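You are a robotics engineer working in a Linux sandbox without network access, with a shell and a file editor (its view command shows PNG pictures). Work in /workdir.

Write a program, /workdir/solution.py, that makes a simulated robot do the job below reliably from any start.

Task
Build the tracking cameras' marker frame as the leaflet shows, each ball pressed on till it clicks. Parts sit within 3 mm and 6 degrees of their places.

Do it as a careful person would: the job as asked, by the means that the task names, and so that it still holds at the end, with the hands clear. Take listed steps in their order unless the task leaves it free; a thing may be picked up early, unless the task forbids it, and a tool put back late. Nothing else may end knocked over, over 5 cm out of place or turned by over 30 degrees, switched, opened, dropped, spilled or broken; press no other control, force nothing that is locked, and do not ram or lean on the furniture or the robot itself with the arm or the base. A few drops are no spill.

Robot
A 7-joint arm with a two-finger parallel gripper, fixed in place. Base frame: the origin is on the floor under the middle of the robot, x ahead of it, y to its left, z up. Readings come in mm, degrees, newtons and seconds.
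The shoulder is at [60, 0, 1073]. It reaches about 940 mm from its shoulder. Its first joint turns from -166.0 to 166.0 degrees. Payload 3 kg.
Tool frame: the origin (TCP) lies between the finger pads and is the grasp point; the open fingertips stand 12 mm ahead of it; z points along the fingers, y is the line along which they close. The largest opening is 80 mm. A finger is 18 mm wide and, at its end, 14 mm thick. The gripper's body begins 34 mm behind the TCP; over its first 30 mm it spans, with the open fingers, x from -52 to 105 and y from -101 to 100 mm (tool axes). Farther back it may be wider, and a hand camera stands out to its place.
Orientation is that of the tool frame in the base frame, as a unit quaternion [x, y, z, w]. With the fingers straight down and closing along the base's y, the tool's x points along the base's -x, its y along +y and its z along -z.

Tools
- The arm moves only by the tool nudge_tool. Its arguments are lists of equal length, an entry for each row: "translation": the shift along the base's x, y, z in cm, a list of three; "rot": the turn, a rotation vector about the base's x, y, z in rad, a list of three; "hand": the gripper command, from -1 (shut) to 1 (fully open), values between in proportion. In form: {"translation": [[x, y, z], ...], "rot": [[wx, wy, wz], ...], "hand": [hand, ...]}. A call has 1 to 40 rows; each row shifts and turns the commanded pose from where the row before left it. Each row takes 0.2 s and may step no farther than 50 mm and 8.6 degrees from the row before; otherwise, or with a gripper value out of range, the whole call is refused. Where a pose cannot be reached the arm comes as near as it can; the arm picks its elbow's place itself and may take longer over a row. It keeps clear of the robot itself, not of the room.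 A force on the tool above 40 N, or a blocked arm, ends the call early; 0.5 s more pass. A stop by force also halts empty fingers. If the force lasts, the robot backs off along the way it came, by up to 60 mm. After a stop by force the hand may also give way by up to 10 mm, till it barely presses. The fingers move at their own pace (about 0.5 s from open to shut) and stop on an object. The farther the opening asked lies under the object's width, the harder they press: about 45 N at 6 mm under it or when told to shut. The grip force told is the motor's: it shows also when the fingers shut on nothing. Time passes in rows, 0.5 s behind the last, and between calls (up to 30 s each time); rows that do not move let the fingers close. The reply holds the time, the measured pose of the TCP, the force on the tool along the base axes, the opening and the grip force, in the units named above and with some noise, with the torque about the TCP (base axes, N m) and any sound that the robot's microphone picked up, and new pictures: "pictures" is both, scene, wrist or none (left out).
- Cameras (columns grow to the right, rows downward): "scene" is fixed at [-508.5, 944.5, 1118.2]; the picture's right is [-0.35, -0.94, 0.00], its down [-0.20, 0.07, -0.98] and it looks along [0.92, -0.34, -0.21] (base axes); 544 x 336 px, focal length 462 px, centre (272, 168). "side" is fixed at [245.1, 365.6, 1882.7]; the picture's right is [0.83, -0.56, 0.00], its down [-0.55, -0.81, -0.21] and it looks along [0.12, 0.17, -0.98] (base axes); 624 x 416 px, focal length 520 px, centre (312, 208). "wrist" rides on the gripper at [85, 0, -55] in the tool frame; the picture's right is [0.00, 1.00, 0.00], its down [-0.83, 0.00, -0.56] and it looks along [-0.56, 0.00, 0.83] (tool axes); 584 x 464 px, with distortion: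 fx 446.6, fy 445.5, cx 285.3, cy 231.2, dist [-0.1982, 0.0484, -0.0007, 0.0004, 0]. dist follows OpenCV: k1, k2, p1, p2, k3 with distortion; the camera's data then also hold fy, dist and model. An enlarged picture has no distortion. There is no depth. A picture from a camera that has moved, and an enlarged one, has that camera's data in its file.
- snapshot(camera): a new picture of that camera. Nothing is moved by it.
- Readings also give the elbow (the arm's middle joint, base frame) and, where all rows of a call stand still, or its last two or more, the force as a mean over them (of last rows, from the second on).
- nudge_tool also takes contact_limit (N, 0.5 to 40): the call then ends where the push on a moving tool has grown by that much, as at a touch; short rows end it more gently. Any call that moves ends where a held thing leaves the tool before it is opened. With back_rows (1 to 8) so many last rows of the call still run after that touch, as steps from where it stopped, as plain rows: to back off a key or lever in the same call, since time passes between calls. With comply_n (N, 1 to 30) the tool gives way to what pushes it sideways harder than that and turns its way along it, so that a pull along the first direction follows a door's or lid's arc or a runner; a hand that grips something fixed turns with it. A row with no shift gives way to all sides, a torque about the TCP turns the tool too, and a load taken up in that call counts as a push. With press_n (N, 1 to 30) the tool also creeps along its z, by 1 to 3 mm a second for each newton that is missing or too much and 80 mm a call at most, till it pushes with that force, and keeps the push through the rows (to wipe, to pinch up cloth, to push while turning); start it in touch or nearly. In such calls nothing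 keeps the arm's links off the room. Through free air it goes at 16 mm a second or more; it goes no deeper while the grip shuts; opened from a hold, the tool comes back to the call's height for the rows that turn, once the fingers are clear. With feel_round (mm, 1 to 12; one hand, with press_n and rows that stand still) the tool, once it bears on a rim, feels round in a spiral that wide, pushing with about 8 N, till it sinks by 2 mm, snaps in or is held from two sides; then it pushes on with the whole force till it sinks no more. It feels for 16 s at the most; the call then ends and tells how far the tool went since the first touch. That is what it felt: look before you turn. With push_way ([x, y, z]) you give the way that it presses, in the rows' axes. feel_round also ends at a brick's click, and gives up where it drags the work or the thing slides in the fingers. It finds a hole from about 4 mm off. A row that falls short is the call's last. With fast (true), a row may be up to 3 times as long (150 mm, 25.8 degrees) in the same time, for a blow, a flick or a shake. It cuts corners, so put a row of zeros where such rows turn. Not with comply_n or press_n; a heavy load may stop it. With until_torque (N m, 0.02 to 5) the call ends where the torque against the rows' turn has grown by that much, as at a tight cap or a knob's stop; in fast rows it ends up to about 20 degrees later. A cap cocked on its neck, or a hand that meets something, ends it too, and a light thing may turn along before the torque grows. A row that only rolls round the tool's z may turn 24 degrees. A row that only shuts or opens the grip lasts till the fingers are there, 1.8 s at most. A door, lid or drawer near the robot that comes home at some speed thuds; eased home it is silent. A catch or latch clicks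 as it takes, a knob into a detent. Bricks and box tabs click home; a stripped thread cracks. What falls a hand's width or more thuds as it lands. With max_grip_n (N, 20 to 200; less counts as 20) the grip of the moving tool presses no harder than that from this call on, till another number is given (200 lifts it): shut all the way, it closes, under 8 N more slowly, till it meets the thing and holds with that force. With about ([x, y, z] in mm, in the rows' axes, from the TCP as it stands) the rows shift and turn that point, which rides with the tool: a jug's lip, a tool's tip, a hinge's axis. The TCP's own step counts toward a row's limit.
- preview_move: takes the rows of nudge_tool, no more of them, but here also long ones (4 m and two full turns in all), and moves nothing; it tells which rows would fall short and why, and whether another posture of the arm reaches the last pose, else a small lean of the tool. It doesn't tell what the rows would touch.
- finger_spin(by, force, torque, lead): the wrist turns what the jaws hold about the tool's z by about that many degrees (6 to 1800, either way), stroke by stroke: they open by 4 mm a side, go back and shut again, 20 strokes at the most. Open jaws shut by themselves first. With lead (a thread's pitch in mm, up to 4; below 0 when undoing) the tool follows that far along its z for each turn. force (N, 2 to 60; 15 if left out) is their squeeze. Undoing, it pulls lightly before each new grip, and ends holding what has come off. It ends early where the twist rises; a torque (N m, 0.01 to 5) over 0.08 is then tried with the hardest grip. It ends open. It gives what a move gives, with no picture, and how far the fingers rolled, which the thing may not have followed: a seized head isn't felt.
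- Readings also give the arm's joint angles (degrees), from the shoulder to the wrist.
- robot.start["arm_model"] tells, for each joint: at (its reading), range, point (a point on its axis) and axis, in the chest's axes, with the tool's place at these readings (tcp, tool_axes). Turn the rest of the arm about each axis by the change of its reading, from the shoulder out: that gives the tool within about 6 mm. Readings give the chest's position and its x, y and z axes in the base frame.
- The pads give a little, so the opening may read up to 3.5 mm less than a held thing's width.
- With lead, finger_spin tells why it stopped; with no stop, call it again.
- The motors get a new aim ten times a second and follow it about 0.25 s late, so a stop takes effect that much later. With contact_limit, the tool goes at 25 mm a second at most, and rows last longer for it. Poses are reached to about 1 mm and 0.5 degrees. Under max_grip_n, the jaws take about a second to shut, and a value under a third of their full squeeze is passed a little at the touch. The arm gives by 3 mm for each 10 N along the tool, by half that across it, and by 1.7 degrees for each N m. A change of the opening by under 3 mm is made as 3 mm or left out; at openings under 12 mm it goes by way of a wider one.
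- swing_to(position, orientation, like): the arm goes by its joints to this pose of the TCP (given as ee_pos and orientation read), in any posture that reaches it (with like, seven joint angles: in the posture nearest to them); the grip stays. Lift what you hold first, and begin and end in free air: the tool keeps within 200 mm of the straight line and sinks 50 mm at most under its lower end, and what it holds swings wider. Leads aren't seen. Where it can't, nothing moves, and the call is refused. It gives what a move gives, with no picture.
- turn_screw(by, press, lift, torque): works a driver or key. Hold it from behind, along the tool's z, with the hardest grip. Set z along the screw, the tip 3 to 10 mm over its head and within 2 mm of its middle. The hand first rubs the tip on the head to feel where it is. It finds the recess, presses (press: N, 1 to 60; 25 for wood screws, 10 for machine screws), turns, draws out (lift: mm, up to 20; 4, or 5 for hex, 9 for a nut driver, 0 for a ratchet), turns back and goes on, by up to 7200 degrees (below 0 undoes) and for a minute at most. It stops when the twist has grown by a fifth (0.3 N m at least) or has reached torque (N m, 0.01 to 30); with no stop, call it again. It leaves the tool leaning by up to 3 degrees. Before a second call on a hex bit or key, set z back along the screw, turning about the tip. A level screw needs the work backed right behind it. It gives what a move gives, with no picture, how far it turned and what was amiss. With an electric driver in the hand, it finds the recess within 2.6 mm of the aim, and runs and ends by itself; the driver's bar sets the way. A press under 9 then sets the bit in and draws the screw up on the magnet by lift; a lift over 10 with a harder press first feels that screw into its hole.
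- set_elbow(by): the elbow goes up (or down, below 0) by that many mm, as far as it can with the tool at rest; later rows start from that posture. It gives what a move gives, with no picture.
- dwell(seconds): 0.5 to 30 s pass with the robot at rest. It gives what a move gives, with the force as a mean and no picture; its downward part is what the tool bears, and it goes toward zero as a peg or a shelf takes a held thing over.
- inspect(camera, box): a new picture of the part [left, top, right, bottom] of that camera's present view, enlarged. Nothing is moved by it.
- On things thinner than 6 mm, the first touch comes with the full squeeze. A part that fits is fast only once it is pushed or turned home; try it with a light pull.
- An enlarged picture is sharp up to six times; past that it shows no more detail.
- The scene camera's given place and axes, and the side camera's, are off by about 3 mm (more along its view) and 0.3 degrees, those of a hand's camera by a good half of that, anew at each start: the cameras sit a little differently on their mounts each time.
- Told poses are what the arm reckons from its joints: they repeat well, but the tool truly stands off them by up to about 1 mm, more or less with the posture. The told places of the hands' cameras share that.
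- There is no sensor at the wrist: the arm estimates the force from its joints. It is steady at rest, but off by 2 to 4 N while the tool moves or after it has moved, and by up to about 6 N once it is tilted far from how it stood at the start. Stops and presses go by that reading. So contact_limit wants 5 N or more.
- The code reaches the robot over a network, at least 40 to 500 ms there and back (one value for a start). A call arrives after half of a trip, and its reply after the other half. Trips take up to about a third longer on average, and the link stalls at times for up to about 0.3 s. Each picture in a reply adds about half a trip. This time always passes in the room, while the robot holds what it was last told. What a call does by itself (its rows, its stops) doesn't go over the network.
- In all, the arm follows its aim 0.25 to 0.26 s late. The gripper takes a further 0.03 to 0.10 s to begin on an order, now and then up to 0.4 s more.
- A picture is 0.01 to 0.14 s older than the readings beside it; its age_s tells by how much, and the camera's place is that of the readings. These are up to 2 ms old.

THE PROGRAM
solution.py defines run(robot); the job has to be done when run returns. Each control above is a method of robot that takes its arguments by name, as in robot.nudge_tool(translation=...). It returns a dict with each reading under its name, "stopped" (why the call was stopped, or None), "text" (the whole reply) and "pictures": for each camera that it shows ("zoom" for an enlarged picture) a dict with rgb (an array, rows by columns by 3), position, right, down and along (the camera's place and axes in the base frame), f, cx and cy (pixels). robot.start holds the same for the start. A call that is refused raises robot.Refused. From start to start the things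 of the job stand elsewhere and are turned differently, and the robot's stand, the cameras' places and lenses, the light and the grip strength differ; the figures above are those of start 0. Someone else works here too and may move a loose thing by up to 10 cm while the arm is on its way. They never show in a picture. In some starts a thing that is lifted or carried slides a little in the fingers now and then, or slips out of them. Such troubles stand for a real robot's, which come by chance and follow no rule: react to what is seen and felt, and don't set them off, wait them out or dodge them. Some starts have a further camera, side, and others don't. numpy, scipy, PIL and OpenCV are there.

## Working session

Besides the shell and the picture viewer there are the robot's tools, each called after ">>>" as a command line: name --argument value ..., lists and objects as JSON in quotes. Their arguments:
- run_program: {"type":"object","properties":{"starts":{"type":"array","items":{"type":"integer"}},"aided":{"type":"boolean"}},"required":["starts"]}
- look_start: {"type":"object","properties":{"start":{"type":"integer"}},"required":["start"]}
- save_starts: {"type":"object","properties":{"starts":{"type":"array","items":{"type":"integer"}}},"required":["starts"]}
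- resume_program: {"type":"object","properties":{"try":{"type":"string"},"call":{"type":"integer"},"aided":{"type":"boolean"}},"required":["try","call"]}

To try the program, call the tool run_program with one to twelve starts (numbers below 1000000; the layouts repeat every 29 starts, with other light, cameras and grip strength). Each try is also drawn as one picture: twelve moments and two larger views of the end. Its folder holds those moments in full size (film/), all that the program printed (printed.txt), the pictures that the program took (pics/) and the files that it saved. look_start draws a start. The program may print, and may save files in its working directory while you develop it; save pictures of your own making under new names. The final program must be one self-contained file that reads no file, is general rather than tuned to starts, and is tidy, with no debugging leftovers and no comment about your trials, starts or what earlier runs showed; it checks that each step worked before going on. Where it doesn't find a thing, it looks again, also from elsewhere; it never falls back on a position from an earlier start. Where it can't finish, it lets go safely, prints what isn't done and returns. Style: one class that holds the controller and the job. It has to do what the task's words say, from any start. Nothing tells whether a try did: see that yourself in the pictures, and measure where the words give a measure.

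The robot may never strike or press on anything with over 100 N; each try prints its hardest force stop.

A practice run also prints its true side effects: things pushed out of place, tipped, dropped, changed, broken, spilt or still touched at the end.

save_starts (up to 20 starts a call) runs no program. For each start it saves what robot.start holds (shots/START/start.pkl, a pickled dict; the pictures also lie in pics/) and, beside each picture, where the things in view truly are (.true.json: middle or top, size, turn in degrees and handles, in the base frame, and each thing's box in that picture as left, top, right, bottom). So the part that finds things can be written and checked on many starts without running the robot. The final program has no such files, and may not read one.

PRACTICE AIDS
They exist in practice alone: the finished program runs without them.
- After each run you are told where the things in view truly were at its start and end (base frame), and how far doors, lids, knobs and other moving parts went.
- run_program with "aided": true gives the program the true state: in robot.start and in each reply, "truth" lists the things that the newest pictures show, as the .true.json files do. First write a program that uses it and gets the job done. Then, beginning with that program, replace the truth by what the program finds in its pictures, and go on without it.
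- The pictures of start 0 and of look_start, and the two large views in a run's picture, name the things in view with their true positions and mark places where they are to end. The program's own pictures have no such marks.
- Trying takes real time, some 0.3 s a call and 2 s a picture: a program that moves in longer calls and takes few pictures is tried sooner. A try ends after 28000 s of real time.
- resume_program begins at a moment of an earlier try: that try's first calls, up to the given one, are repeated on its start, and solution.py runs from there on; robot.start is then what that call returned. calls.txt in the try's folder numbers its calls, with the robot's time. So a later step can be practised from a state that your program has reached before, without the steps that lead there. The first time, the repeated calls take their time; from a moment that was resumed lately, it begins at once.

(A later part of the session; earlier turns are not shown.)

```bash
cd /workdir; cat src/f_job.py
```

```text
class FrameBuilder:
    """Finds the parts with the hand camera, plans each move round them and builds the frame."""

    def __init__(self, robot):
        self.robot = robot
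        start = robot.start
        self.model, self.chest = start["arm_model"], np.array(start["chest position"])
        self.shoulder = self.chest + self.model["point"][0]
        self.held = self.grip = self.first_grip = None
        self.parts, self.built, self.astray, self.snapped = {}, set(), set(), set()
        self.read(start)
        self.tool = self.aim = tool_poses(np.array([self.model["at"]]), self.model, self.chest)[0]
        self.lens = np.linalg.inv(self.tool) @ camera_pose(start["pictures"]["wrist"])
        self.bearing = self.bearing_of(self.tool[:3, 3])
        self.opening = 80.0
        self.mount = np.eye(4)
        self.white = self.table = self.ground = None
        self.surveys = 0
        self.surveyed = self.calibrated = self.sited = False

    # Moving

    def read(self, reply):
        self.reply = reply
        self.tool = make_pose(reply["ee_pos"], Rotation.from_quat(reply["orientation"]).as_rotvec(degrees=True))
        self.joints = np.array(reply["joint angles"])
        self.width = reply["grip_width"]
        if "snap" in str(reply.get("heard")):
            self.snapped.add(self.held)

    def bearing_of(self, point):
        x, y = (point - self.shoulder)[:2]
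        return np.degrees(np.arctan2(y, x))

    def follow(self, way, **options):
        """Moves through some poses, a row for each, and tells whether nothing ended the move early."""
        legs = list(zip([self.aim, *way], way))
        try:
            self.read(self.robot.nudge_tool(
                translation=[((b - a)[:3, 3] / 10).tolist() for a, b in legs],
                rot=[np.radians(turn_between(a, b)).tolist() for a, b in legs],
                hand=[self.opening / 40 - 1] * len(legs), pictures="none", **options))
        except self.robot.Refused:
            return False
        arrived = not self.reply["stopped"] and "out of reach" not in self.reply["text"]
        self.aim = way[-1] if arrived else self.tool
        self.check_hold()
        return arrived

    def move(self, target, step=40.0, **options):
        return self.follow(between(self.aim, target, step), **options)

    def rise(self, height, step=40.0):
        return self.move(shifted(self.aim, height * UP), step)

    def set_opening(self, opening):
        if opening != self.opening:
            self.opening = opening
            self.read(self.robot.nudge_tool(translation=[[0, 0, 0]] * 3, rot=[[0, 0, 0]] * 3,
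                                            hand=[opening / 40 - 1] * 3, pictures="none"))

    def check_hold(self):
        if self.held and self.width < KINDS[kind_of(self.held)].width - 7:
            name, self.held = self.held, None
            del self.parts[name]
            self.astray.add(name)
            raise RuntimeError(f"the {name} has left the fingers")

    def bodies(self, tools):
        """The frames and boxes of the hand and of what it holds."""
        hand = [(tools, hand_boxes(self.width))]
        return hand + [(tools @ self.grip, BOUNDS[self.held][None])] if self.held else hand

    def are_free(self, tools):
        """At which of these poses the hand and what it holds stay well clear of everything."""
        if self.table is None:
            return np.ones(len(tools), bool)
        bodies = self.bodies(tools)
        free = np.all([lowest(*body) > self.table + CLEARANCE - 2 for body in bodies], 0)
        bodies += [(shifted(frames, -KINDS[kind_of(self.held)].sag * UP), boxes) for frames, boxes in bodies[1:]]
        for name, points in clouds_of(self.parts, self.held).items():
            for body in bodies:
                free &= gaps(*body, points) > MARGINS.get(name, 3) + 8
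        return free

    def joint_way(self, joints, count):
        return tool_poses(np.linspace(self.joints, joints, count), self.model, self.chest)

    def travel(self, target):
        """Swings to a pose by the lowest free way, rising before and sinking after as needed."""
        for _ in range(12):
            ends = np.array([shifted(target, lift * UP) for lift in
                             np.arange(0, max(self.aim[2, 3] - target[2, 3], 0) + 70, 22)])
            rows, strains = postures(ends, self.shoulder)
            if np.isinf(strains).all():
                break
            for end, joints, strain in zip(ends, rows, strains):
                if np.isfinite(strain) and self.are_free(self.joint_way(joints, 40)).all():
                    if not (self.swing(end, joints) and (end[2, 3] == target[2, 3] or self.move(target))):
                        raise RuntimeError("the hand was stopped on its way")
                    return
            if not self.rise(25):
                self.move(shifted(self.aim, -30 * heading(self.bearing_of(self.aim[:3, 3]))))
        raise RuntimeError("there is no free way for the hand")

    def swing(self, target, joints):
        """Goes by the joints, in legs so short that they keep to the checked way; tells whether it arrived."""
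        rows = np.linspace(self.joints, joints, int(np.abs(joints - self.joints)[:6].max() / 45) + 2)[1:]
        return all(map(self.swing_leg, [*tool_poses(rows, self.model, self.chest)[:-1], target], rows))

    def swing_leg(self, target, joints):
        try:
            self.read(self.robot.swing_to(position=target[:3, 3].tolist(), like=joints.tolist(),
                                          orientation=Rotation.from_matrix(target[:3, :3]).as_quat().tolist()))
        except self.robot.Refused:
            return self.follow_corners([*self.joint_way(joints, 10)[1:-1], target], 40)
        self.aim = self.tool if self.reply["stopped"] else target
        self.check_hold()
        return not self.reply["stopped"]

    def follow_corners(self, corners, step):
        way = [pose for a, b in zip([self.aim, *corners], corners) for pose in between(a, b, step)]
        return all(self.follow(way[k:k + 40]) for k in range(0, len(way), 40))

    def carry(self, target):
        """Takes the held part to a pose of the tool: gently, low, and round things rather than over them."""
        joints, strain = postures(target, self.shoulder)
        shift = (target - self.aim)[:3, 3]
        count = int(max(np.linalg.norm(shift) / 14, np.abs(joints - self.joints).max() / 7)) + 3
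        line = self.joint_way(joints[0], count)
        line[0], line[-1] = self.aim, target
        line[:, :3, 3] = np.linspace(self.aim[:3, 3], target[:3, 3], len(line))
        line[:, 2, 3] += self.table + CLEARANCE - np.min([lowest(*body) for body in self.bodies(line)], 0)
        bow = np.outer(np.sin(np.linspace(0, np.pi, len(line))), np.cross(UP, shift))
        cost, way = min((self.route(line, bow * bulge) for bulge in (0, -0.15, 0.15, -0.3, 0.3, -0.5, 0.5)),
                        key=lambda route: route[0])
        for end, pose in ((0, self.aim), (-1, target)):
            way[end, 2, 3] = max(way[end, 2, 3], pose[2, 3])
        if np.isfinite(cost + strain[0]):
            self.follow_corners(way, 18)
        self.travel(target)

    def route(self, line, detour):
        """The cost and the poses of a way beside a line, raised where something stands in it."""
        way, rises, blocked = line.copy(), np.zeros(len(line)), np.ones(len(line), bool)
        way[:, :3, 3] += detour
        while blocked.any() and rises.max() < 220:
            blocked[blocked] = ~self.are_free(way[blocked])
            rises[blocked] += 12
            way[blocked, 2, 3] += 12
        way[:, 2, 3] += maximum_filter1d(rises, 3) - rises
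        room = lookup(self.ground, (way @ self.grip)[:, :3, 3])
        steps = np.linalg.norm(np.gradient(way[:, :2, 3], axis=0), axis=1)
        cost = steps @ (1 + rises / 20 + 3 * np.maximum(1 - room / 90, 0) ** 2)
        return cost if not blocked.any() and np.isfinite(postures(way, self.shoulder)[1]).all() else np.inf, way

    def sink(self, distance, give, step=1.2):
        """Lowers the tool by a distance, or till it lags so far behind its aim; tells how far it went."""
        top, lag = self.tool[2, 3], self.tool[2, 3] - self.aim[2, 3]
        while top - self.tool[2, 3] < distance and self.tool[2, 3] - self.aim[2, 3] - lag < give:
            if not self.rise(-step):
                break
        return top - self.tool[2, 3]

    def unload(self):
        self.rise(max(self.tool[2, 3] - self.aim[2, 3] - 0.5, 0.0), step=4)

    # Seeing

    def snap(self):
        picture = self.robot.snapshot(camera="wrist")["pictures"]["wrist"]
        self.tool = camera_pose(picture) @ np.linalg.inv(self.lens)
        if self.held:
            self.parts[self.held] = self.tool @ self.grip
        return picture, self.tool, self.width

    def look(self):
        return make_view(*self.snap(), self.white, self.mount)

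    def others(self, name):
        return {other: pose for other, pose in self.parts.items() if other != name}

    def match(self, name, pose, view, reach):
        """A part's pose near the expected one, and the share of its outline that the view bears out."""
        turn = play_of(name, pose)
        for span in (reach, 7) if reach > 12 else (reach,):
            pose = search(name, pose, [view], self.others(name), span, turn)
        return fit(name, pose, [view], self.others(name), (3, 3, 0, 0, 0, turn), span / 3)[:2]

    def locate(self, name, view, again=False):
        """Measures from near where a part is; its height is known from what it rests on."""
        reaches = (3, 10, 30)[:2 + is_lying(self.parts[name]) - again]
        pose, support = max((self.match(name, self.parts[name], view, reach) for reach in reaches),
                            key=lambda found: found[1])
        doubtful = name in ARM_LENGTH and self.is_loose(name) and overhangs(view, name, pose)
        if support < (0.8 if doubtful else 0.4):
            self.astray.add(name)
            raise RuntimeError(f"the {name} is not where it was")
        self.parts[name] = pose

    def best_match(self, name, poses, views, fallen=False):
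        """Of some likely poses of a part, the one that the views bear out best, or None."""
        best, best_score, others = None, 0.0, self.others(name)
        for pose in poses:
            sizes = [outline_size(view, name, pose, others) for view in views]
            pose, support = self.match(name, pose, views[np.argmax(sizes)], 9)
            if max(sizes) < 8 or name in POST_LENGTH and not shows_colour(views[np.argmax(sizes)], name, pose):
                continue
            score = support - 0.45
            if fallen:
                turn = play_of(name, pose)
                lean = turn * (middle_of(name, pose)[2] > self.table + 15)
                pose, support, _ = fit(name, pose, views, others, (2, 2, lean, 0, 2 * lean, turn), 3)
                score = (support - 0.45) * sum(outline_size(view, name, pose, others) for view in views)
            middle = middle_of(name, pose)[None]
            if score > best_score and all(gaps(other[None], BOUNDS[n][None], middle)[0] for n, other in others.items()):
                best, best_score = pose, score
        return best

    def usual_poses(self, name, views, classes):
        poses = [] if name in BALLS else guesses(name, resting(name, self.table), views, classes)
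        if is_round(name) and "holder" in self.parts:
            holder = self.parts["holder"]
            poses = [pose for pose in poses if gaps(holder[None], BOUNDS["holder"][None], pose[None, :3, 3])[0] > 5]
            poses += [holder @ make_pose(slot) for slot in HOLDER_SLOTS[kind_of(name)]]
        return poses

    def find_fallen(self, name, views, classes):
        """Looks for a part in all the ways that it may have come to rest."""
        seats = [self.parts[base] @ SEATS[name] for base in {BASES[name]} & self.parts.keys()]
        if name in BALLS:
            pose = find_ball(views, self.table, self.ground, self.others(name))
            return self.best_match(name, seats, views) if pose is None else pose
        poses = self.usual_poses(name, views, classes)
        if name in POST_LENGTH:
            seats += poses + guesses(name, resting(name, self.table + HOLDER_HEIGHT), views, classes)
            poses = guesses(name, resting(name, self.table, LYING[name]), views, classes)
        return self.best_match(name, seats + [lean for flat in poses for lean in leanings(name, flat)], views, True)

    def find(self, name, known, views, classes):
        """A part's pose: where it was, else where such parts stand, else wherever it may have fallen."""
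        astray = name in self.astray and name in BASES
        pose = self.find_fallen(name, views, classes) if astray else None
        if pose is None and name in known:
            pose = self.best_match(name, [known[name]], views)
        if pose is None and not astray:
            pose = self.best_match(name, self.usual_poses(name, views, classes), views)
        if pose is None and not astray and name in BASES:
            self.astray.add(name)
            pose = self.find_fallen(name, views, classes)
        return right_way_round(views, name, pose) if pose is not None and name in ARM_LENGTH else pose

    def make_out_ball(self, name, views):
        """A ball's pose from near views. One on its side may roll on, so it is followed from view to view."""
        known, others = self.parts[name], self.others(name)
        spot = middle_of(name, known) * FLAT + floor_under(name, known) * UP
        standing = search(name, search(name, make_pose(spot), views, others, 24, 0), views, others, 6, 0)
        found = [(0.0, standing)] + [(0.0, level(spot, yaw) @ resting(name, 0, tilt))
                                     for tilt, yaw in lattice(BALL_TILTS, range(0, 360, 40))]
        for view, reach in zip(views[-2:], (40, 12)):
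            matches = [self.match(name, pose, view, reach if is_lying(pose) else 3) for _, pose in found]
            found = sorted(((score + support - 4 * misprint(view, name, pose), pose)
                            for (score, _), (pose, support) in zip(found, matches)), key=lambda item: -item[0])[:6]
        return found[0][1] if found[0][0] > 0.7 else None

    def examine(self, name):
        """Looks closely, from two sides and from above, at how a part lies that has gone astray."""
        self.set_opening(80.0)
        views = self.look_round(middle_of(name, self.parts[name]), 200, (10, 10, 33))
        if len(views) < 2:
            raise RuntimeError(f"the {name} is out of reach")
        pose = (self.make_out_ball(name, views) if name in BALLS
                else self.find_fallen(name, views, [classify(view.image) for view in views]))
        if pose is None:
            del self.parts[name]
            raise RuntimeError(f"the {name} cannot be made out")
        self.parts[name] = pose
        self.astray.discard(name)

    def survey(self):
< truncated lines 283-596 >
...    name, upset = self.held, UPSETS[kind_of(self.held)]
        view = view._replace(valid=np.ones_like(view.valid))
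        best, least = None, max(upset.doubt * self.fit_held(pose, view, KINDS[kind_of(name)].firm, 1.5, pivot)[2], 0)
        for start in [self.tool @ self.grip] + [self.slipped(pivot, *slip) for slip in upset.slips]:
            pose, support, merit = self.fit_held(start, view, upset.slack, 3.5, pivot)
            above = place(pose, BOUNDS[name][1] * UP)[2] - self.tool[2, 3]
            if merit > least and support > 0.65 and -8 < above < 18:
                best, least = pose, merit
        return best

    def measure_grip(self, view):
        """Measures how the held part lies between the fingers, where it may have slid down or tipped."""
        name, kind = self.held, KINDS[kind_of(self.held)]
        expected = self.tool @ self.grip
        size = outline_size(view, name, expected, self.others(name))
        if size < (7 if name in POST_LENGTH else 25):
            return
        pivot = make_pose(self.tool[:3, 3]) @ shifted(expected, -expected[:3, 3])
        # A short post shows too little to be measured, unless it has slid out from between the fingers.
        pose, support, merit = self.fit_held(expected, view, kind.firm, 1.5, pivot) if size >= 12 else (expected, 0, 7)
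        trusted = abs((np.linalg.inv(expected) @ pose)[0, 3]) < 2
        merit *= 1.12 if trusted else 1
        starts = [(expected, 0.0)] + [(self.slipped(pivot, *slip), np.hypot(*slip[1:])) for slip in kind.slips]
        for start, tipping in starts if support < 0.93 or not trusted else ():
            slid, _, rival = self.fit_held(start, view, kind.loose, 2.5, pivot)
            if rival * (1 - tipping / 200) > merit:
                pose, merit = slid, rival * (1 - tipping / 200)
        upset = self.find_upset(pose, view, pivot) if is_round(name) else None
        if upset is None and merit <= 0:
            raise RuntimeError(f"the {name} cannot be seen between the fingers")
        self.parts[name] = pose if upset is None else upset
        self.grip = np.linalg.inv(self.tool) @ self.parts[name]

    def steer(self, goal):
        """Moves so that the held part comes to a pose."""
        if not self.move(goal @ np.linalg.inv(self.tool @ self.grip) @ self.aim, step=15):
            raise RuntimeError(f"the {self.held} was stopped on its way")

    def trim(self, goal):
        """The arm settles in small jerks, so it is rocked a little till the held part rests on its aim."""
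        for count in range(14):
            spot = (self.tool @ self.grip)[:3, 3]
            miss = goal[:3, 3] - spot
            if np.linalg.norm(miss * (1, 1, 0.2)) < 0.22:
                break
            gain = 1.0 if np.linalg.norm(miss * FLAT) > 0.8 else np.array([0.4, 0.4, 1.0])
            self.move(make_pose(spot + gain * miss, 0.1 * heading(137 * count)) @ shifted(self.aim, -spot), step=6)

    def height_over(self, goal):
        return (self.tool @ self.grip - goal)[2, 3]

    def insert(self, name, plan):
        """Lines the held part up by sight and feels it into its seat, trying beside the aim after a miss."""
        base, depth = BASES[name], KINDS[kind_of(name)].depth
        seat = np.linalg.inv(self.parts[base]) @ plan.way[-1]
        self.carry(shifted(plan.way[-1], (depth + 55) * UP) @ np.linalg.inv(self.grip))

        def aim():
            view = self.look()
            self.measure_grip(view)
            self.locate(base, view)
            return self.parts[base] @ seat

        for gap in (25, 10):
            self.steer(shifted(aim(), (depth + gap) * UP))
        for offset in OFFSETS:
            goal = aim() @ make_pose((*offset, 0))
            self.trim(shifted(goal, (depth + 2) * UP))
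            if self.sink(6, give=1.6) > 4 and self.press_home(goal):
                self.unload()
                return self.release(goal)
            self.unload()
            self.rise(max(depth + 10 - self.height_over(goal), 0), step=6)
        raise RuntimeError(f"the {name} does not go into the {base}")

    def press_home(self, goal):
        if self.held not in BALLS:
            self.sink(self.height_over(goal) + 3, give=2.5, step=2)
            return self.height_over(goal) < 3
        self.snapped.discard(self.held)
        for _ in range(16):
            if self.held in self.snapped or self.reply["contact_force"][2] > 30 or not self.rise(-1.2):
                break
        return self.held in self.snapped

    def is_seated(self, name):
        seat = self.parts[BASES[name]] @ SEATS[name]
        return np.linalg.norm(middle_of(name, self.parts[name]) - middle_of(name, seat)) < 3

    def confirm(self, name):
        """Makes sure by sight that a part that was let go sits in its seat."""
        self.locate(name, self.look())
        if not self.is_seated(name):
            self.astray.add(name)
            raise RuntimeError(f"the {name} has not stayed in its seat")
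        self.parts[name] = self.parts[BASES[name]] @ SEATS[name]
        self.built.add(name)

    def set_down(self, spot):
        self.carry(shifted(spot, 30 * UP) @ np.linalg.inv(self.grip))
        self.measure_grip(self.look())
        self.steer(shifted(spot, 6 * UP))
        self.sink(12, give=1.2)
        self.unload()
        if is_lying(spot):
            self.astray.add(self.held)
        self.release(spot)

    def slide_block(self, plan):
        self.take("block", plan)
        way = slide_way(self.parts["block"], plan.way[-1], 40)
        arrived = self.follow(way @ np.linalg.inv(way[0]) @ self.aim, contact_limit=25)
        self.release()
        self.locate("block", self.look())
        miss = corners_of("block", self.parts["block"]) - corners_of("block", way[-1])
        self.sited = arrived and np.abs(miss).max() < 6

    def drag(self, name, plan):
        self.approach(name, plan, 0.0)
        if not self.move(shifted(self.parts[name] @ plan.grip, 5 * UP), step=3, contact_limit=9):
            raise RuntimeError(f"the fingers did not get down to the {name}")
        if self.sink(12, give=1.8) >= 12:
            raise RuntimeError(f"the fingers did not meet the {name}")
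        self.move(shifted(self.aim, (plan.way[-1] - plan.way[0])[:3, 3]), step=4, contact_limit=15)
        self.rise(60)
        self.set_opening(80.0)
        self.parts[name] = shifted(self.parts[name], 0.7 * (plan.way[-1] - plan.way[0])[:3, 3])
        self.astray |= {name} & POST_LENGTH.keys()
        self.surveyed = False

    # The job

    def park(self, name, plan):
        self.take(name, plan)
        self.lift()
        self.set_down(plan.way[-1])

    def move_aside(self, name, needed, nested=False):
        """Parks a part out of the way, standing rather than as it lies, or drags it, or first moves its neighbour."""
        if name in self.astray:
            self.examine(name)
        lying, opening = is_lying(self.parts[name]), opening_for(name, self.parts[name])
        options = [(self.plan_parking(name, needed), 0, opening, self.park)]
        for tilt in lying_tilts(name) if lying else ():
            if tilt < tilt_of(self.parts[name]) + 25:
                options.append((self.plan_parking(name, needed, tilt), BLOCKED + tilt / 12, opening, self.park))
        if name in ARM_LENGTH or name in POST_LENGTH and lying:
            options.append((self.plan_drag(name, self.parts), 4 * BLOCKED if lying else BLOCKED / 2, 0, self.drag))
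        options.sort(key=lambda option: option[0].cost + option[1])
        for plan, _, opening, action in options:
            if np.isfinite(plan.cost) and not self.blockers(name, plan, opening):
                return action(name, plan)
        plan = options[0][0]
        if nested or np.isinf(plan.cost) or not self.make_way(name, plan, nested=True):
            raise RuntimeError(f"the {name} cannot be reached")

    def make_way(self, name, plan, nested=False):
        """Moves aside a loose part that is in a plan's way; tells whether there was one."""
        opening = opening_for(name, plan.way[0])
        blockers = self.blockers(name, plan, opening)
        if blockers:
            site = plan.way[-1] if name == "block" else self.parts["block"]
            ways = [swept(plan.way, BOUNDS[name][None]), swept(plan.way @ plan.grip, hand_boxes(opening))]
            self.move_aside(blockers[0], np.vstack([frame_before(blockers[0], site), *ways]), nested)
        return bool(blockers)

    def site_block(self):
        """Takes the next step towards having the block where the frame is to be built."""
        plan = self.plan_site()
        stuck = not self.can_grip("block", clouds_of(self.parts, "block"))
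        if np.isinf(plan.cost) or stuck and plan.cost > 4 * BLOCKED:
            pull = self.plan_drag("block", self.parts)
            if np.isfinite(pull.cost) and lookup(self.ground, pull.way[-1][:3, 3]) > 30:
                return self.make_way("block", pull) or self.drag("block", pull)
        if np.isinf(plan.cost):
            raise RuntimeError("there is no place for the frame")
        for name in ARM_LENGTH:
            if not self.can_grip(name, {}):
                now, later = (self.plan_drag(name, {**self.parts, "block": block}) for block in plan.way[[0, -1]])
                if now.cost < min(later.cost, BLOCKED):
                    return self.drag(name, now)
        if np.allclose(plan.way[0], plan.way[-1], atol=1e-3):
            self.sited = True
        elif not self.make_way("block", plan):
            self.slide_block(plan)

    def advance(self, name):
        """Fits a part, or first stands it up, or brings nearer what could not be taken, or clears the way."""
        frame, parts = completed({"block": self.parts["block"]}), dict(self.parts)
        if name in self.astray:
            self.examine(name)
            parts[name] = self.parts[name]
            if self.is_seated(name) and (name not in BALLS or name in self.snapped):
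                return self.confirm(name)
        for part in self.left_to_do()[:2 if name == "red arm" else 1]:
            if is_lying(parts[part]) or np.isinf(self.plan_fitting(part, parts).cost):
                return self.move_aside(part, frame_before(part, frame["block"]))
            parts[part] = frame[part]
        plan = self.plan_fitting(name, self.parts)
        if not self.make_way(name, plan):
            self.take(name, plan)
            self.lift()
            self.insert(name, plan)
            self.confirm(name)

    def measure_skews(self):
        """Measures the built frame; tells how far the middle of each arm stands to the side of its place."""
        self.set_opening(80.0)
        views = self.look_round(np.mean([self.parts[post][:3, 3] for post in POST_LENGTH], 0), 290, (20, 20))
        if not views:
            raise RuntimeError("the frame cannot be looked at")
        for name in ("block", *ARM_LENGTH):
            self.locate(name, max(views, key=lambda view: outline_size(view, name, self.parts[name], self.parts)))
            self.parts[name] = fit(name, self.parts[name], views, self.others(name), (2, 2, 0, 0, 0, 2))[0]
        self.parts.update(completed({name: self.parts[name] for name in ("block", *ARM_LENGTH)}))
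        return {arm: abs(middle_of(arm, np.linalg.inv(self.parts["block"] @ SEATS[arm]) @ self.parts[arm])[1])
                for arm in ARM_LENGTH}

    def straighten(self, arm):
        """Leads an arm back to its place by its ball, which goes a little too far first, as the post has play."""
        ball = next(ball for ball in BALLS if BASES[BASES[ball]] == arm)
        plan = self.plan_fitting(ball, self.parts)
        if np.isinf(plan.cost):
            raise RuntimeError(f"the {ball} cannot be reached")
        self.take(ball, plan)
        frame = completed({"block": self.parts["block"]})
        shift = (frame[ball] - self.parts[ball])[:3, 3] * FLAT
        goal = shifted(self.aim, shift)
        if self.move(shifted(goal, 3 * unit(shift)), step=1.5, contact_limit=9):
            self.move(goal, step=1.5)
        self.release(frame[ball])
        self.parts.update(frame)

    def square_up(self):
        """Straightens any arm that has swung in its slot; tells whether both stand square in the end."""
        for rounds_left in range(5, -1, -1):
            skews = self.measure_skews()
            if max(skews.values()) < MOST_SKEW or not rounds_left:
                return max(skews.values()) < MOST_SKEW
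            self.straighten(max(skews, key=skews.get))

    def put_away(self):
        """Sets the held part down away from the frame, standing if the grip on it allows that."""
        self.unload()
        self.lift()
        self.parts[self.held] = self.tool @ self.grip
        around = place(self.parts["block"], lattice(range(-100, 201, 20), range(-100, 201, 20), [10]))
        for tilt in (0, *lying_tilts(self.held)):
            plan = self.plan_parking(self.held, around, tilt)
            if np.isfinite(plan.cost):
                return self.set_down(plan.way[-1])
        raise RuntimeError(f"there is no place to set the {self.held} down")

    def back_off(self):
        """Sets down what the hand holds and lifts the open hand clear."""
        if self.held in BASES:
            self.astray.add(self.held)
            try:
                self.put_away()
            except RuntimeError as trouble:
                print(f"Setback: {trouble}.")
        if self.held in BASES:
            with suppress(RuntimeError):
                self.sink(250, give=2.5, step=2)
                self.unload()
        if self.held:
            self.release()
        elif self.tool[2, 3] < self.shoulder[2] - 50:
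            self.set_opening(self.opening or min(self.width + 15, 80.0))
            self.rise(60)

    def left_to_do(self):
        return [name for name in BASES if name not in self.built]

    def build(self):
        setbacks, square = 0, False
        for _ in range(120):
            try:
                if not self.surveyed:
                    self.survey()
                elif not self.calibrated:
                    self.calibrate()
                elif not (self.sited or self.built):
                    self.site_block()
                elif self.left_to_do():
                    self.advance(self.left_to_do()[0])
                else:
                    square = self.square_up()
                    break
            except RuntimeError as trouble:
                print(f"Setback: {trouble}.")
                self.surveyed, setbacks = False, setbacks + 1
                self.back_off()
                if setbacks > 15:
                    break
        if self.tool[2, 3] < self.shoulder[2]:
            self.rise(80)
        if self.left_to_do():
            print("Not fitted: " + ", ".join(self.left_to_do()) + ".")
        else:
            print("The frame is built." if square else "All parts are fitted, but an arm may stand askew.")


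def run(robot):
    FrameBuilder(robot).build()
```

```bash
cd /workdir; sed -n 280,600p src/f_job.py
```

```text
        self.astray.discard(name)

    def survey(self):
        """Looks over the table from high up, from other places each time, and finds all the parts."""
        radius, tilt = ((520, 12), (560, 18), (470, 8))[self.surveys % 3]
        self.surveys += 1
        self.set_opening(80.0)
        bearings = np.linspace(max(self.bearing - 75, -95), min(self.bearing + 75, 95), 8)
        if self.bearing_of(self.tool[:3, 3]) > bearings.mean():
            bearings = bearings[::-1]
        shots = []
        for bearing in bearings:
            self.travel(hand_pose(self.shoulder + radius * heading(bearing) + 225 * UP, bearing + 180, tilt))
            shots.append(self.snap())
        self.white = table_colour([shot[0] for shot in shots])
        self.interpret([make_view(*shot, self.white, self.mount) for shot in shots])

    def interpret(self, views):
        if not self.calibrated:
            self.table, self.parts = find_table_height(views), {}
        leaflet = find_leaflet(views, self.table)
        if leaflet is not None:
            self.parts["leaflet"] = leaflet
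        elif "leaflet" not in self.parts:
            raise RuntimeError("the leaflet is not in sight")
        views = [without(view, corners_of("leaflet", self.parts["leaflet"]), 3) for view in views]
        classes = [classify(view.image) for view in views]
        known, self.parts = self.parts, {"leaflet": self.parts["leaflet"]}
        for name in sorted(("holder", "block", *BASES), key=lambda name: name in BALLS and name in self.astray):
            if name in self.built and BASES[name] in self.parts:
                pose = self.parts[BASES[name]] @ SEATS[name]
                if name in self.astray and self.best_match(name, [pose], views) is None:
                    self.built.remove(name)
            if name not in self.built or BASES[name] not in self.parts:
                pose = self.find(name, known, views, classes)
            if pose is not None:
                self.parts[name] = pose
        missing = [name for name in MODELS if name not in self.parts]
        if missing:
            raise RuntimeError("not in sight: " + ", ".join(missing))
        self.ground = find_ground(views, self.table, self.parts)
        self.surveyed, self.sited = True, False

    def look_round(self, spot, distance, tilts):
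        """Views of a spot, one for each tilt of the hand, from sides as far apart as can be reached."""
        views, seen = [], []
        inward = -heading(self.bearing_of(spot))
        for tilt in tilts:
            tools = np.array([hand_pose((0, 0, 0), yaw, tilt) for yaw in range(0, 360, 15)])
            tools[:, :3, 3] = spot - (tools @ self.lens @ [0, 0, distance, 1])[:, :3]
            tools = np.concatenate([shifted(tools, pull * inward) for pull in (0, 30, 60)])
            pulls = np.repeat([0, 1, 2], len(tools) // 3)
            apart = [sum(np.linalg.norm(turn_between(tool, other)) ** 0.5 for other in seen) for tool in tools]
            possible = (postures(tools, self.shoulder)[1] < 1.2) & self.are_free(tools)
            merits = np.where(possible, apart - 4 * pulls, -np.inf)
            if np.isfinite(merits.max()):
                seen.append(tools[np.argmax(merits)])
                self.travel(seen[-1])
                views.append(self.look())
        return views

    def calibrate(self):
        """Finds the camera's true place on the hand, and the table's height, from views round the block."""
        views = self.look_round(middle_of("block", self.parts["block"]), 250, (30, 0) * 3)
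        if len(views) < 3:
            raise RuntimeError("the block cannot be looked at")
        starts = [self.match("block", shifted(self.parts["block"], rise * UP), views[-1], 18)[0] for rise in (-9, 0, 9)]
        pose, support, mount = max((fit("block", start, views, self.others("block"), (5, 5, 8, 0, 0, 3), reach=6,
                                        camera_slack=(1, 1, 1, 0.1, 0.1, 0.1)) for start in starts),
                                   key=lambda found: found[1])
        if support < 0.45:
            raise RuntimeError("the views of the block disagree")
        self.parts = {name: shifted(part, (pose[2, 3] - self.table) * UP) for name, part in self.parts.items()}
        self.parts["block"], self.table, self.mount = pose, pose[2, 3], self.mount @ mount
        self.calibrated, self.surveyed = True, False

    # Planning

    def is_loose(self, name):
        return name in BASES and name not in self.built

    def rooms(self, frames, boxes, clouds):
        """For each thing and each way (a row of frames), the room that the boxes leave beyond its margin."""
        return {name: gaps(frames.reshape(-1, 4, 4), boxes, points).reshape(frames.shape[:2]).min(1)
                - MARGINS.get(name, 3) for name, points in clouds.items()}

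    def crowding(self, frames, boxes, clouds):
        cost = np.zeros(len(frames))
        for name, room in self.rooms(frames, boxes, clouds).items():
            clash = BLOCKED if self.is_loose(name) else np.inf
            cost += np.where(room < 0, clash, 0.6 * np.maximum(1 - room / 18, 0) ** 2)
        return cost

    def effort(self, ways, opening, clouds, swivels=SWIVELS):
        """The cost of each way (a row of tool poses) for the arm and the hand."""
        boxes, tools = hand_boxes(opening), ways.reshape(-1, 4, 4)
        joints, strain = postures(tools, self.shoulder, swivels)
        strain += np.maximum(np.abs(joints[:, 4]) - EASY_TWIST, 0) / 10
        strain[lowest(tools, boxes) < self.table + 0.5] = np.inf
        cost = strain.reshape(ways.shape[:2]).max(1)
        cost[(np.abs(np.diff(joints.reshape(*ways.shape[:2], 7), axis=1)) > 90).any((1, 2))] = np.inf
        possible = np.isfinite(cost)
        cost[possible] = np.maximum(cost[possible], postures(shifted(ways[possible, 0], HOVER * UP), self.shoulder)[1])
        possible = np.isfinite(cost)
        cost[possible] += self.crowding(ways[possible], boxes, clouds)
        wrists = (tools @ levels(-joints[:, 4:] * UP, 0)).reshape(ways.shape)
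        possible = np.isfinite(cost)
        cost[possible] += self.crowding(wrists[possible], WRIST_LINK, clouds)
        return cost

    def efforts(self, name, poses, grips, clouds):
        ways = (poses[:, None] @ grips).reshape(-1, 1, 4, 4)
        return self.effort(ways, opening_for(name, poses[0]), clouds).reshape(len(poses), -1)

    def can_grip(self, name, clouds):
        return np.isfinite(self.efforts(name, self.parts[name][None], grips_of(name, anyhow=True)[0], clouds).min())

    def plan(self, name, parts, goals, goal_costs, anyhow=False):
        """The cheapest way to take a part, unless it is held already, and to set it down at one of the goals."""
        clouds, starts = clouds_of(parts, name), spun(name, parts[name])
        if name == self.held:
            starts, grips, costs, takes = starts[:1], np.linalg.inv([self.grip]), np.zeros(1), np.zeros((1, 1))
        else:
            grips, costs = grips_of(name, parts[name], anyhow)
            takes = self.efforts(name, starts, grips, clouds)
        best = np.argsort(costs + takes.min(0))[:40]
        grips, costs, takes = grips[best], costs[best], takes[:, best]
        puts = self.efforts(name, goals, grips, clouds) + goal_costs[:, None]
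        twists = (3 - np.einsum("sij,gij->sg", starts[:, :3, :3], goals[:, :3, :3])) / 8
        costs = costs + takes[:, None] + puts + twists[..., None]
        start, goal, grip = np.unravel_index(np.argmin(costs), costs.shape)
        return Plan(costs.min(), grips[grip], np.array([starts[start], goals[goal]]))

    def plan_fitting(self, name, parts):
        goals = spun(name, parts[BASES[name]] @ SEATS[name])
        outward = (goals[0] - parts["block"])[:3, 3] * FLAT
        against_arm = np.maximum(goals[:, :3, 0] @ outward / (np.linalg.norm(outward) + 10) - 0.4, 0)
        crowding = self.crowding(goals[:1, None], BOUNDS[name][None], clouds_of(parts, name, BASES[name]))
        return self.plan(name, parts, goals, crowding + 4 * against_arm * is_round(name))

    def outlook(self, site):
        """The cost of building the frame with the block at a site."""
        parts, cost = {**self.parts, "block": site}, 0.0
        for name, base in BASES.items():
            step = self.plan_fitting(name, parts).cost
            if np.isinf(step) and name in ARM_LENGTH:
                step = BLOCKED + self.plan_drag(name, parts).cost
            cost += min(step, 4 * BLOCKED)
            parts[name] = parts[base] @ SEATS[name]
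        return cost

    def places(self, name, reach, turns, outline):
        """Level poses round a part at which an outline lies on the table, with their costs."""
        pose = self.parts[name]
        steps = np.arange(-reach, reach + 1, 20)
        moves = lattice(steps, steps, turns)
        poses = levels(moves + [*pose[:2, 3], yaw_of(pose)], self.table)
        points = place_all(poses, outline)
        room = lookup(self.ground, points).min(1)
        if room.max() <= 3:
            raise RuntimeError(f"there is no room on the table for the {name}")
        radii = np.linalg.norm((points - self.shoulder) * FLAT, axis=2)
        costs = (np.linalg.norm(moves[:, :2], axis=1) / 300 + np.abs(moves[:, 2]) / 240
                 + 3 * np.maximum(1 - room / 30, 0) ** 2 + (np.maximum(radii.max(1) - 720, 0) / 70) ** 2
                 + (np.maximum(380 - radii.min(1), 0) / 50) ** 2)
        best = np.argsort(np.where(room > 3, costs, np.inf))[:min((room > 3).sum(), 1500)]
        return poses[best], costs[best]

    def glance(self, sites):
        """A quick guess at the cost of building the frame at each site."""
        frame, gone, costs = completed({"block": np.eye(4)}), ["block"], np.zeros(len(sites))
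        for name in ARM_LENGTH:
            gone.append(name)
            clouds = clouds_of(self.parts, *gone)
            costs += self.efforts(name, sites @ frame[name], grips_of(name)[0][[5, 7]], clouds).min(1)
            costs += self.crowding(sites[:, None] @ frame[name], BOUNDS[name][None], clouds)
        for name in POST_LENGTH:
            apart = np.linalg.norm((sites @ frame[name] - self.parts["holder"])[:, :2, 3], axis=1)
            costs += 2 * np.maximum(1 - apart / 220, 0)
        return costs

    def plan_slides(self, sites):
        """For each site, the cheapest way to slide the block there."""
        block, clouds = self.parts["block"], clouds_of(self.parts, "block")
        ways = np.array([slide_way(block, site, 9) for site in sites])
        grips, costs = grips_of("block")
        opening = opening_for("block", block)
        costs = costs + np.stack([self.effort(ways @ grip, opening, clouds, SWIVELS[:1]) for grip in grips], 1)
        costs += 1 + self.crowding(ways[:, 1:], BOUNDS["block"][None], clouds)[:, None]
        room = lookup(self.ground, place_all(ways[:, 1:], footprint("block")))
        costs += 2 * BLOCKED * (room < 2).mean(2).max(1)[:, None]
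        costs[np.abs(sites - block)[:, :2].max((1, 2)) < 1e-3] = 0
        return [Plan(cost.min(), grips[cost.argmin()], way) for cost, way in zip(costs, ways)]

    def plan_site(self):
        """The slide that brings the block to where the frame is built most easily."""
        frame = completed({"block": np.eye(4)})
        outline = np.vstack([place(frame[name], footprint(name)) for name in ("block", *ARM_LENGTH)])
        sites, costs = self.places("block", 300, np.arange(-180, 180, 15), outline)
        # Round parts roll if they fall, so their seats are kept away from the table's edge and from other things.
        room = lookup(self.ground, place_all(sites, np.array([frame[post][:3, 3] for post in POST_LENGTH])))
        costs += 5 * (np.maximum(1 - room / 120, 0) ** 2).sum(1)
        glances = self.glance(sites)
        best = np.argsort(costs + glances)[:300]
        slides = [slide._replace(cost=slide.cost + cost)
                  for slide, cost in zip(self.plan_slides(sites[best]), costs[best])]
        shortlist = np.argsort([slide.cost for slide in slides] + glances[best])[:10]
        return min((slides[k]._replace(cost=slides[k].cost + self.outlook(slides[k].way[-1])) for k in shortlist),
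                   key=lambda plan: plan.cost)

    def plan_parking(self, name, needed, tilt=0.0):
        """How to set a part down, standing or tilted, well away from the needed points and from all else."""
        rest, clouds, lying = resting(name, 0, tilt), clouds_of(self.parts, name), tilt > 0
        corners, righting = corners_of(name, rest), is_lying(self.parts[name]) and not lying
        turns = np.arange(-180, 180, 20) if play_of(name, rest) else [0]
        covered = place(rest, CLOUDS[name]) if lying else footprint(name)
        spots, costs = self.places(name, 240 if is_round(name) else 360, turns, covered)
        padded = np.array([corners.min(0), corners.max(0)]) + np.outer((-1, 1), FLAT) * (25 if is_round(name) else 12)
        costs += self.crowding(spots[:, None], padded[None], {**clouds, "needed": needed})
        best = np.argsort(costs)[:600 if lying else 60]
        spots, costs = spots[best] @ rest, costs[best]
        if righting:
            tops = np.array([self.parts["holder"] @ make_pose(spot) for spot in HOLDER_SPOTS])
            crowding = self.crowding(tops[:, None], BOUNDS[name][None], clouds_of(self.parts, name, "holder"))
            spots, costs = np.concatenate([spots, tops]), np.concatenate([costs, crowding + (name not in BALLS)])
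        grips = grips_of(name, rest)[0][:2 if lying else None]
        costs += self.efforts(name, spots, grips, clouds).min(1).clip(0, BLOCKED)
        best = np.argsort(costs)[:len(costs) if righting else 40 if lying else 8]
        goals = np.array([spun(name, spot) for spot in spots[best]])
        costs = np.repeat(costs[best], goals.shape[1])
        return self.plan(name, self.parts, goals.reshape(-1, 4, 4), costs, not righting)

    def plan_drag(self, name, parts):
        """How to draw a part along its length, or a flat one nearer, with the shut fingers on its back."""
        pose, clouds = parts[name], clouds_of(parts, name)
        outward = (middle_of(name, pose) - self.shoulder) * FLAT
        bearing = self.bearing_of(middle_of(name, pose))
        shifts = np.outer((-45, 45, -80, 80, -120, 120), heading(yaw_of(pose)))
        ends = np.array([shifted(pose, shift) for shift in shifts])
        costs = self.efforts(name, ends, grips_of(name, pose, is_lying(pose))[0], clouds).min(1).clip(0, BLOCKED)
        costs += np.linalg.norm(shifts, axis=1) / 100
        if not is_round(name):
            swerves = np.linspace(-60, 60, 5)
            pulls = -np.clip(np.linalg.norm(outward) - 760, 40, 80) * heading(bearing + swerves)
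            shifts, costs = np.concatenate([shifts, pulls]), np.concatenate([costs, (swerves / 50) ** 2])
        ways = np.array([[shifted(pose, shift * t) for t in np.linspace(0, 1, 4)] for shift in shifts])
        costs += self.crowding(ways[:, 1:], BOUNDS[name][None] + [[4], [-4]], clouds)
        costs += 2 * BLOCKED * (lookup(self.ground, place_all(ways[:, -1], CLOUDS[name])) < 2).mean(1)
        # Two arms that lie side by side leave the fingers no room to take either.
        arms = {arm: points for arm, points in clouds.items() if arm in ARM_LENGTH}
        costs += self.crowding(ways[:, -1:], BOUNDS[name][None] + [(0, -24, 0), (0, 24, 0)], arms).clip(0, BLOCKED)
        grips, grip_costs = presses_of(name, pose, bearing)
        costs = costs[:, None] + grip_costs + [self.effort(way @ grips[:, None], 0, clouds) for way in ways]
        way, grip = np.unravel_index(np.argmin(costs), costs.shape)
        return Plan(costs.min(), grips[grip], ways[way])

    def blockers(self, name, plan, opening):
        clouds = clouds_of(self.parts, name)
        hand = self.rooms((plan.way @ plan.grip)[None], hand_boxes(opening), clouds)
        part = self.rooms(plan.way[None, 1:], BOUNDS[name][None], clouds)
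        return [other for other in clouds if self.is_loose(other) and min(hand[other], part[other]) < 0]

    # Handling

    def approach(self, name, plan, opening):
        """Brings the hand over a part and measures the part."""
        self.parts[name] = plan.way[0]
        self.set_opening(opening)
        self.travel(shifted(plan.way[0] @ plan.grip, HOVER * UP))
        view = self.look()
        self.locate(name, view)
        if name in ARM_LENGTH:
            self.parts[name] = right_way_round([view], name, self.parts[name])
            if self.parts[name][:3, 0] @ plan.way[0][:3, 0] < 0:
                raise RuntimeError(f"the {name} lies the other way round")

    def take(self, name, plan):
        self.approach(name, plan, opening_for(name, plan.way[0]))
        if not self.move(self.parts[name] @ plan.grip, step=3, contact_limit=9):
            raise RuntimeError(f"the fingers did not get down to the {name}")
        self.locate(name, self.look(), again=True)
        miss = (self.parts[name] @ plan.grip - self.tool)[:3, 3]
        if np.linalg.norm(miss) > 0.6:
            self.move(shifted(self.aim, miss))
        grip = np.linalg.inv(self.tool) @ self.parts[name]
        self.set_opening(0.0)
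        if not -3.5 < self.width - KINDS[kind_of(name)].width < (9 if is_lying(self.parts[name]) else 3.5):
            raise RuntimeError(f"the fingers did not close on the {name}")
        self.held, self.grip, self.first_grip = name, grip, grip

    def lift(self):
        if not (self.rise(22, step=5) and self.rise(15)):
            raise RuntimeError(f"the {self.held} did not come up")

    def release(self, pose=None):
        """Lets go of the held part, which rests at a pose or else flat on the table, and rises clear of it."""
        name, self.held = self.held, None
        held = self.tool @ self.grip
        self.parts[name] = level(held[:3, 3] * FLAT + self.table * UP, yaw_of(held)) if pose is None else pose
        self.set_opening(opening_for(name, self.parts[name]))
        self.rise(20, step=8)
        self.rise(55)

    def slipped(self, pivot, slide, roll, pitch):
        """The held part's pose, had it slid down and then tipped about a pivot since it was taken."""
        slip = make_pose(turn=(roll, pitch, 0)) @ make_pose(-slide * UP)
        return pivot @ slip @ np.linalg.inv(pivot) @ self.tool @ self.first_grip

    def fit_held(self, start, view, slack, reach, pivot):
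        """The held part's pose near a start, the share of its outline borne out, and its merit by that."""
        others = self.others(self.held)
        pose, support, _ = fit(self.held, start, [view], others, slack, reach, pivot)
        return pose, support, (support - 0.4) * outline_size(view, self.held, pose, others)

    def find_upset(self, pose, view, pivot):
        """A clearly better pose of a round part whose top has come down between the pads, or None."""
        name, upset = self.held, UPSETS[kind_of(self.held)]
        view = view._replace(valid=np.ones_like(view.valid))
        best, least = None, max(upset.doubt * self.fit_held(pose, view, KINDS[kind_of(name)].firm, 1.5, pivot)[2], 0)
        for start in [self.tool @ self.grip] + [self.slipped(pivot, *slip) for slip in upset.slips]:
            pose, support, merit = self.fit_held(start, view, upset.slack, 3.5, pivot)
```

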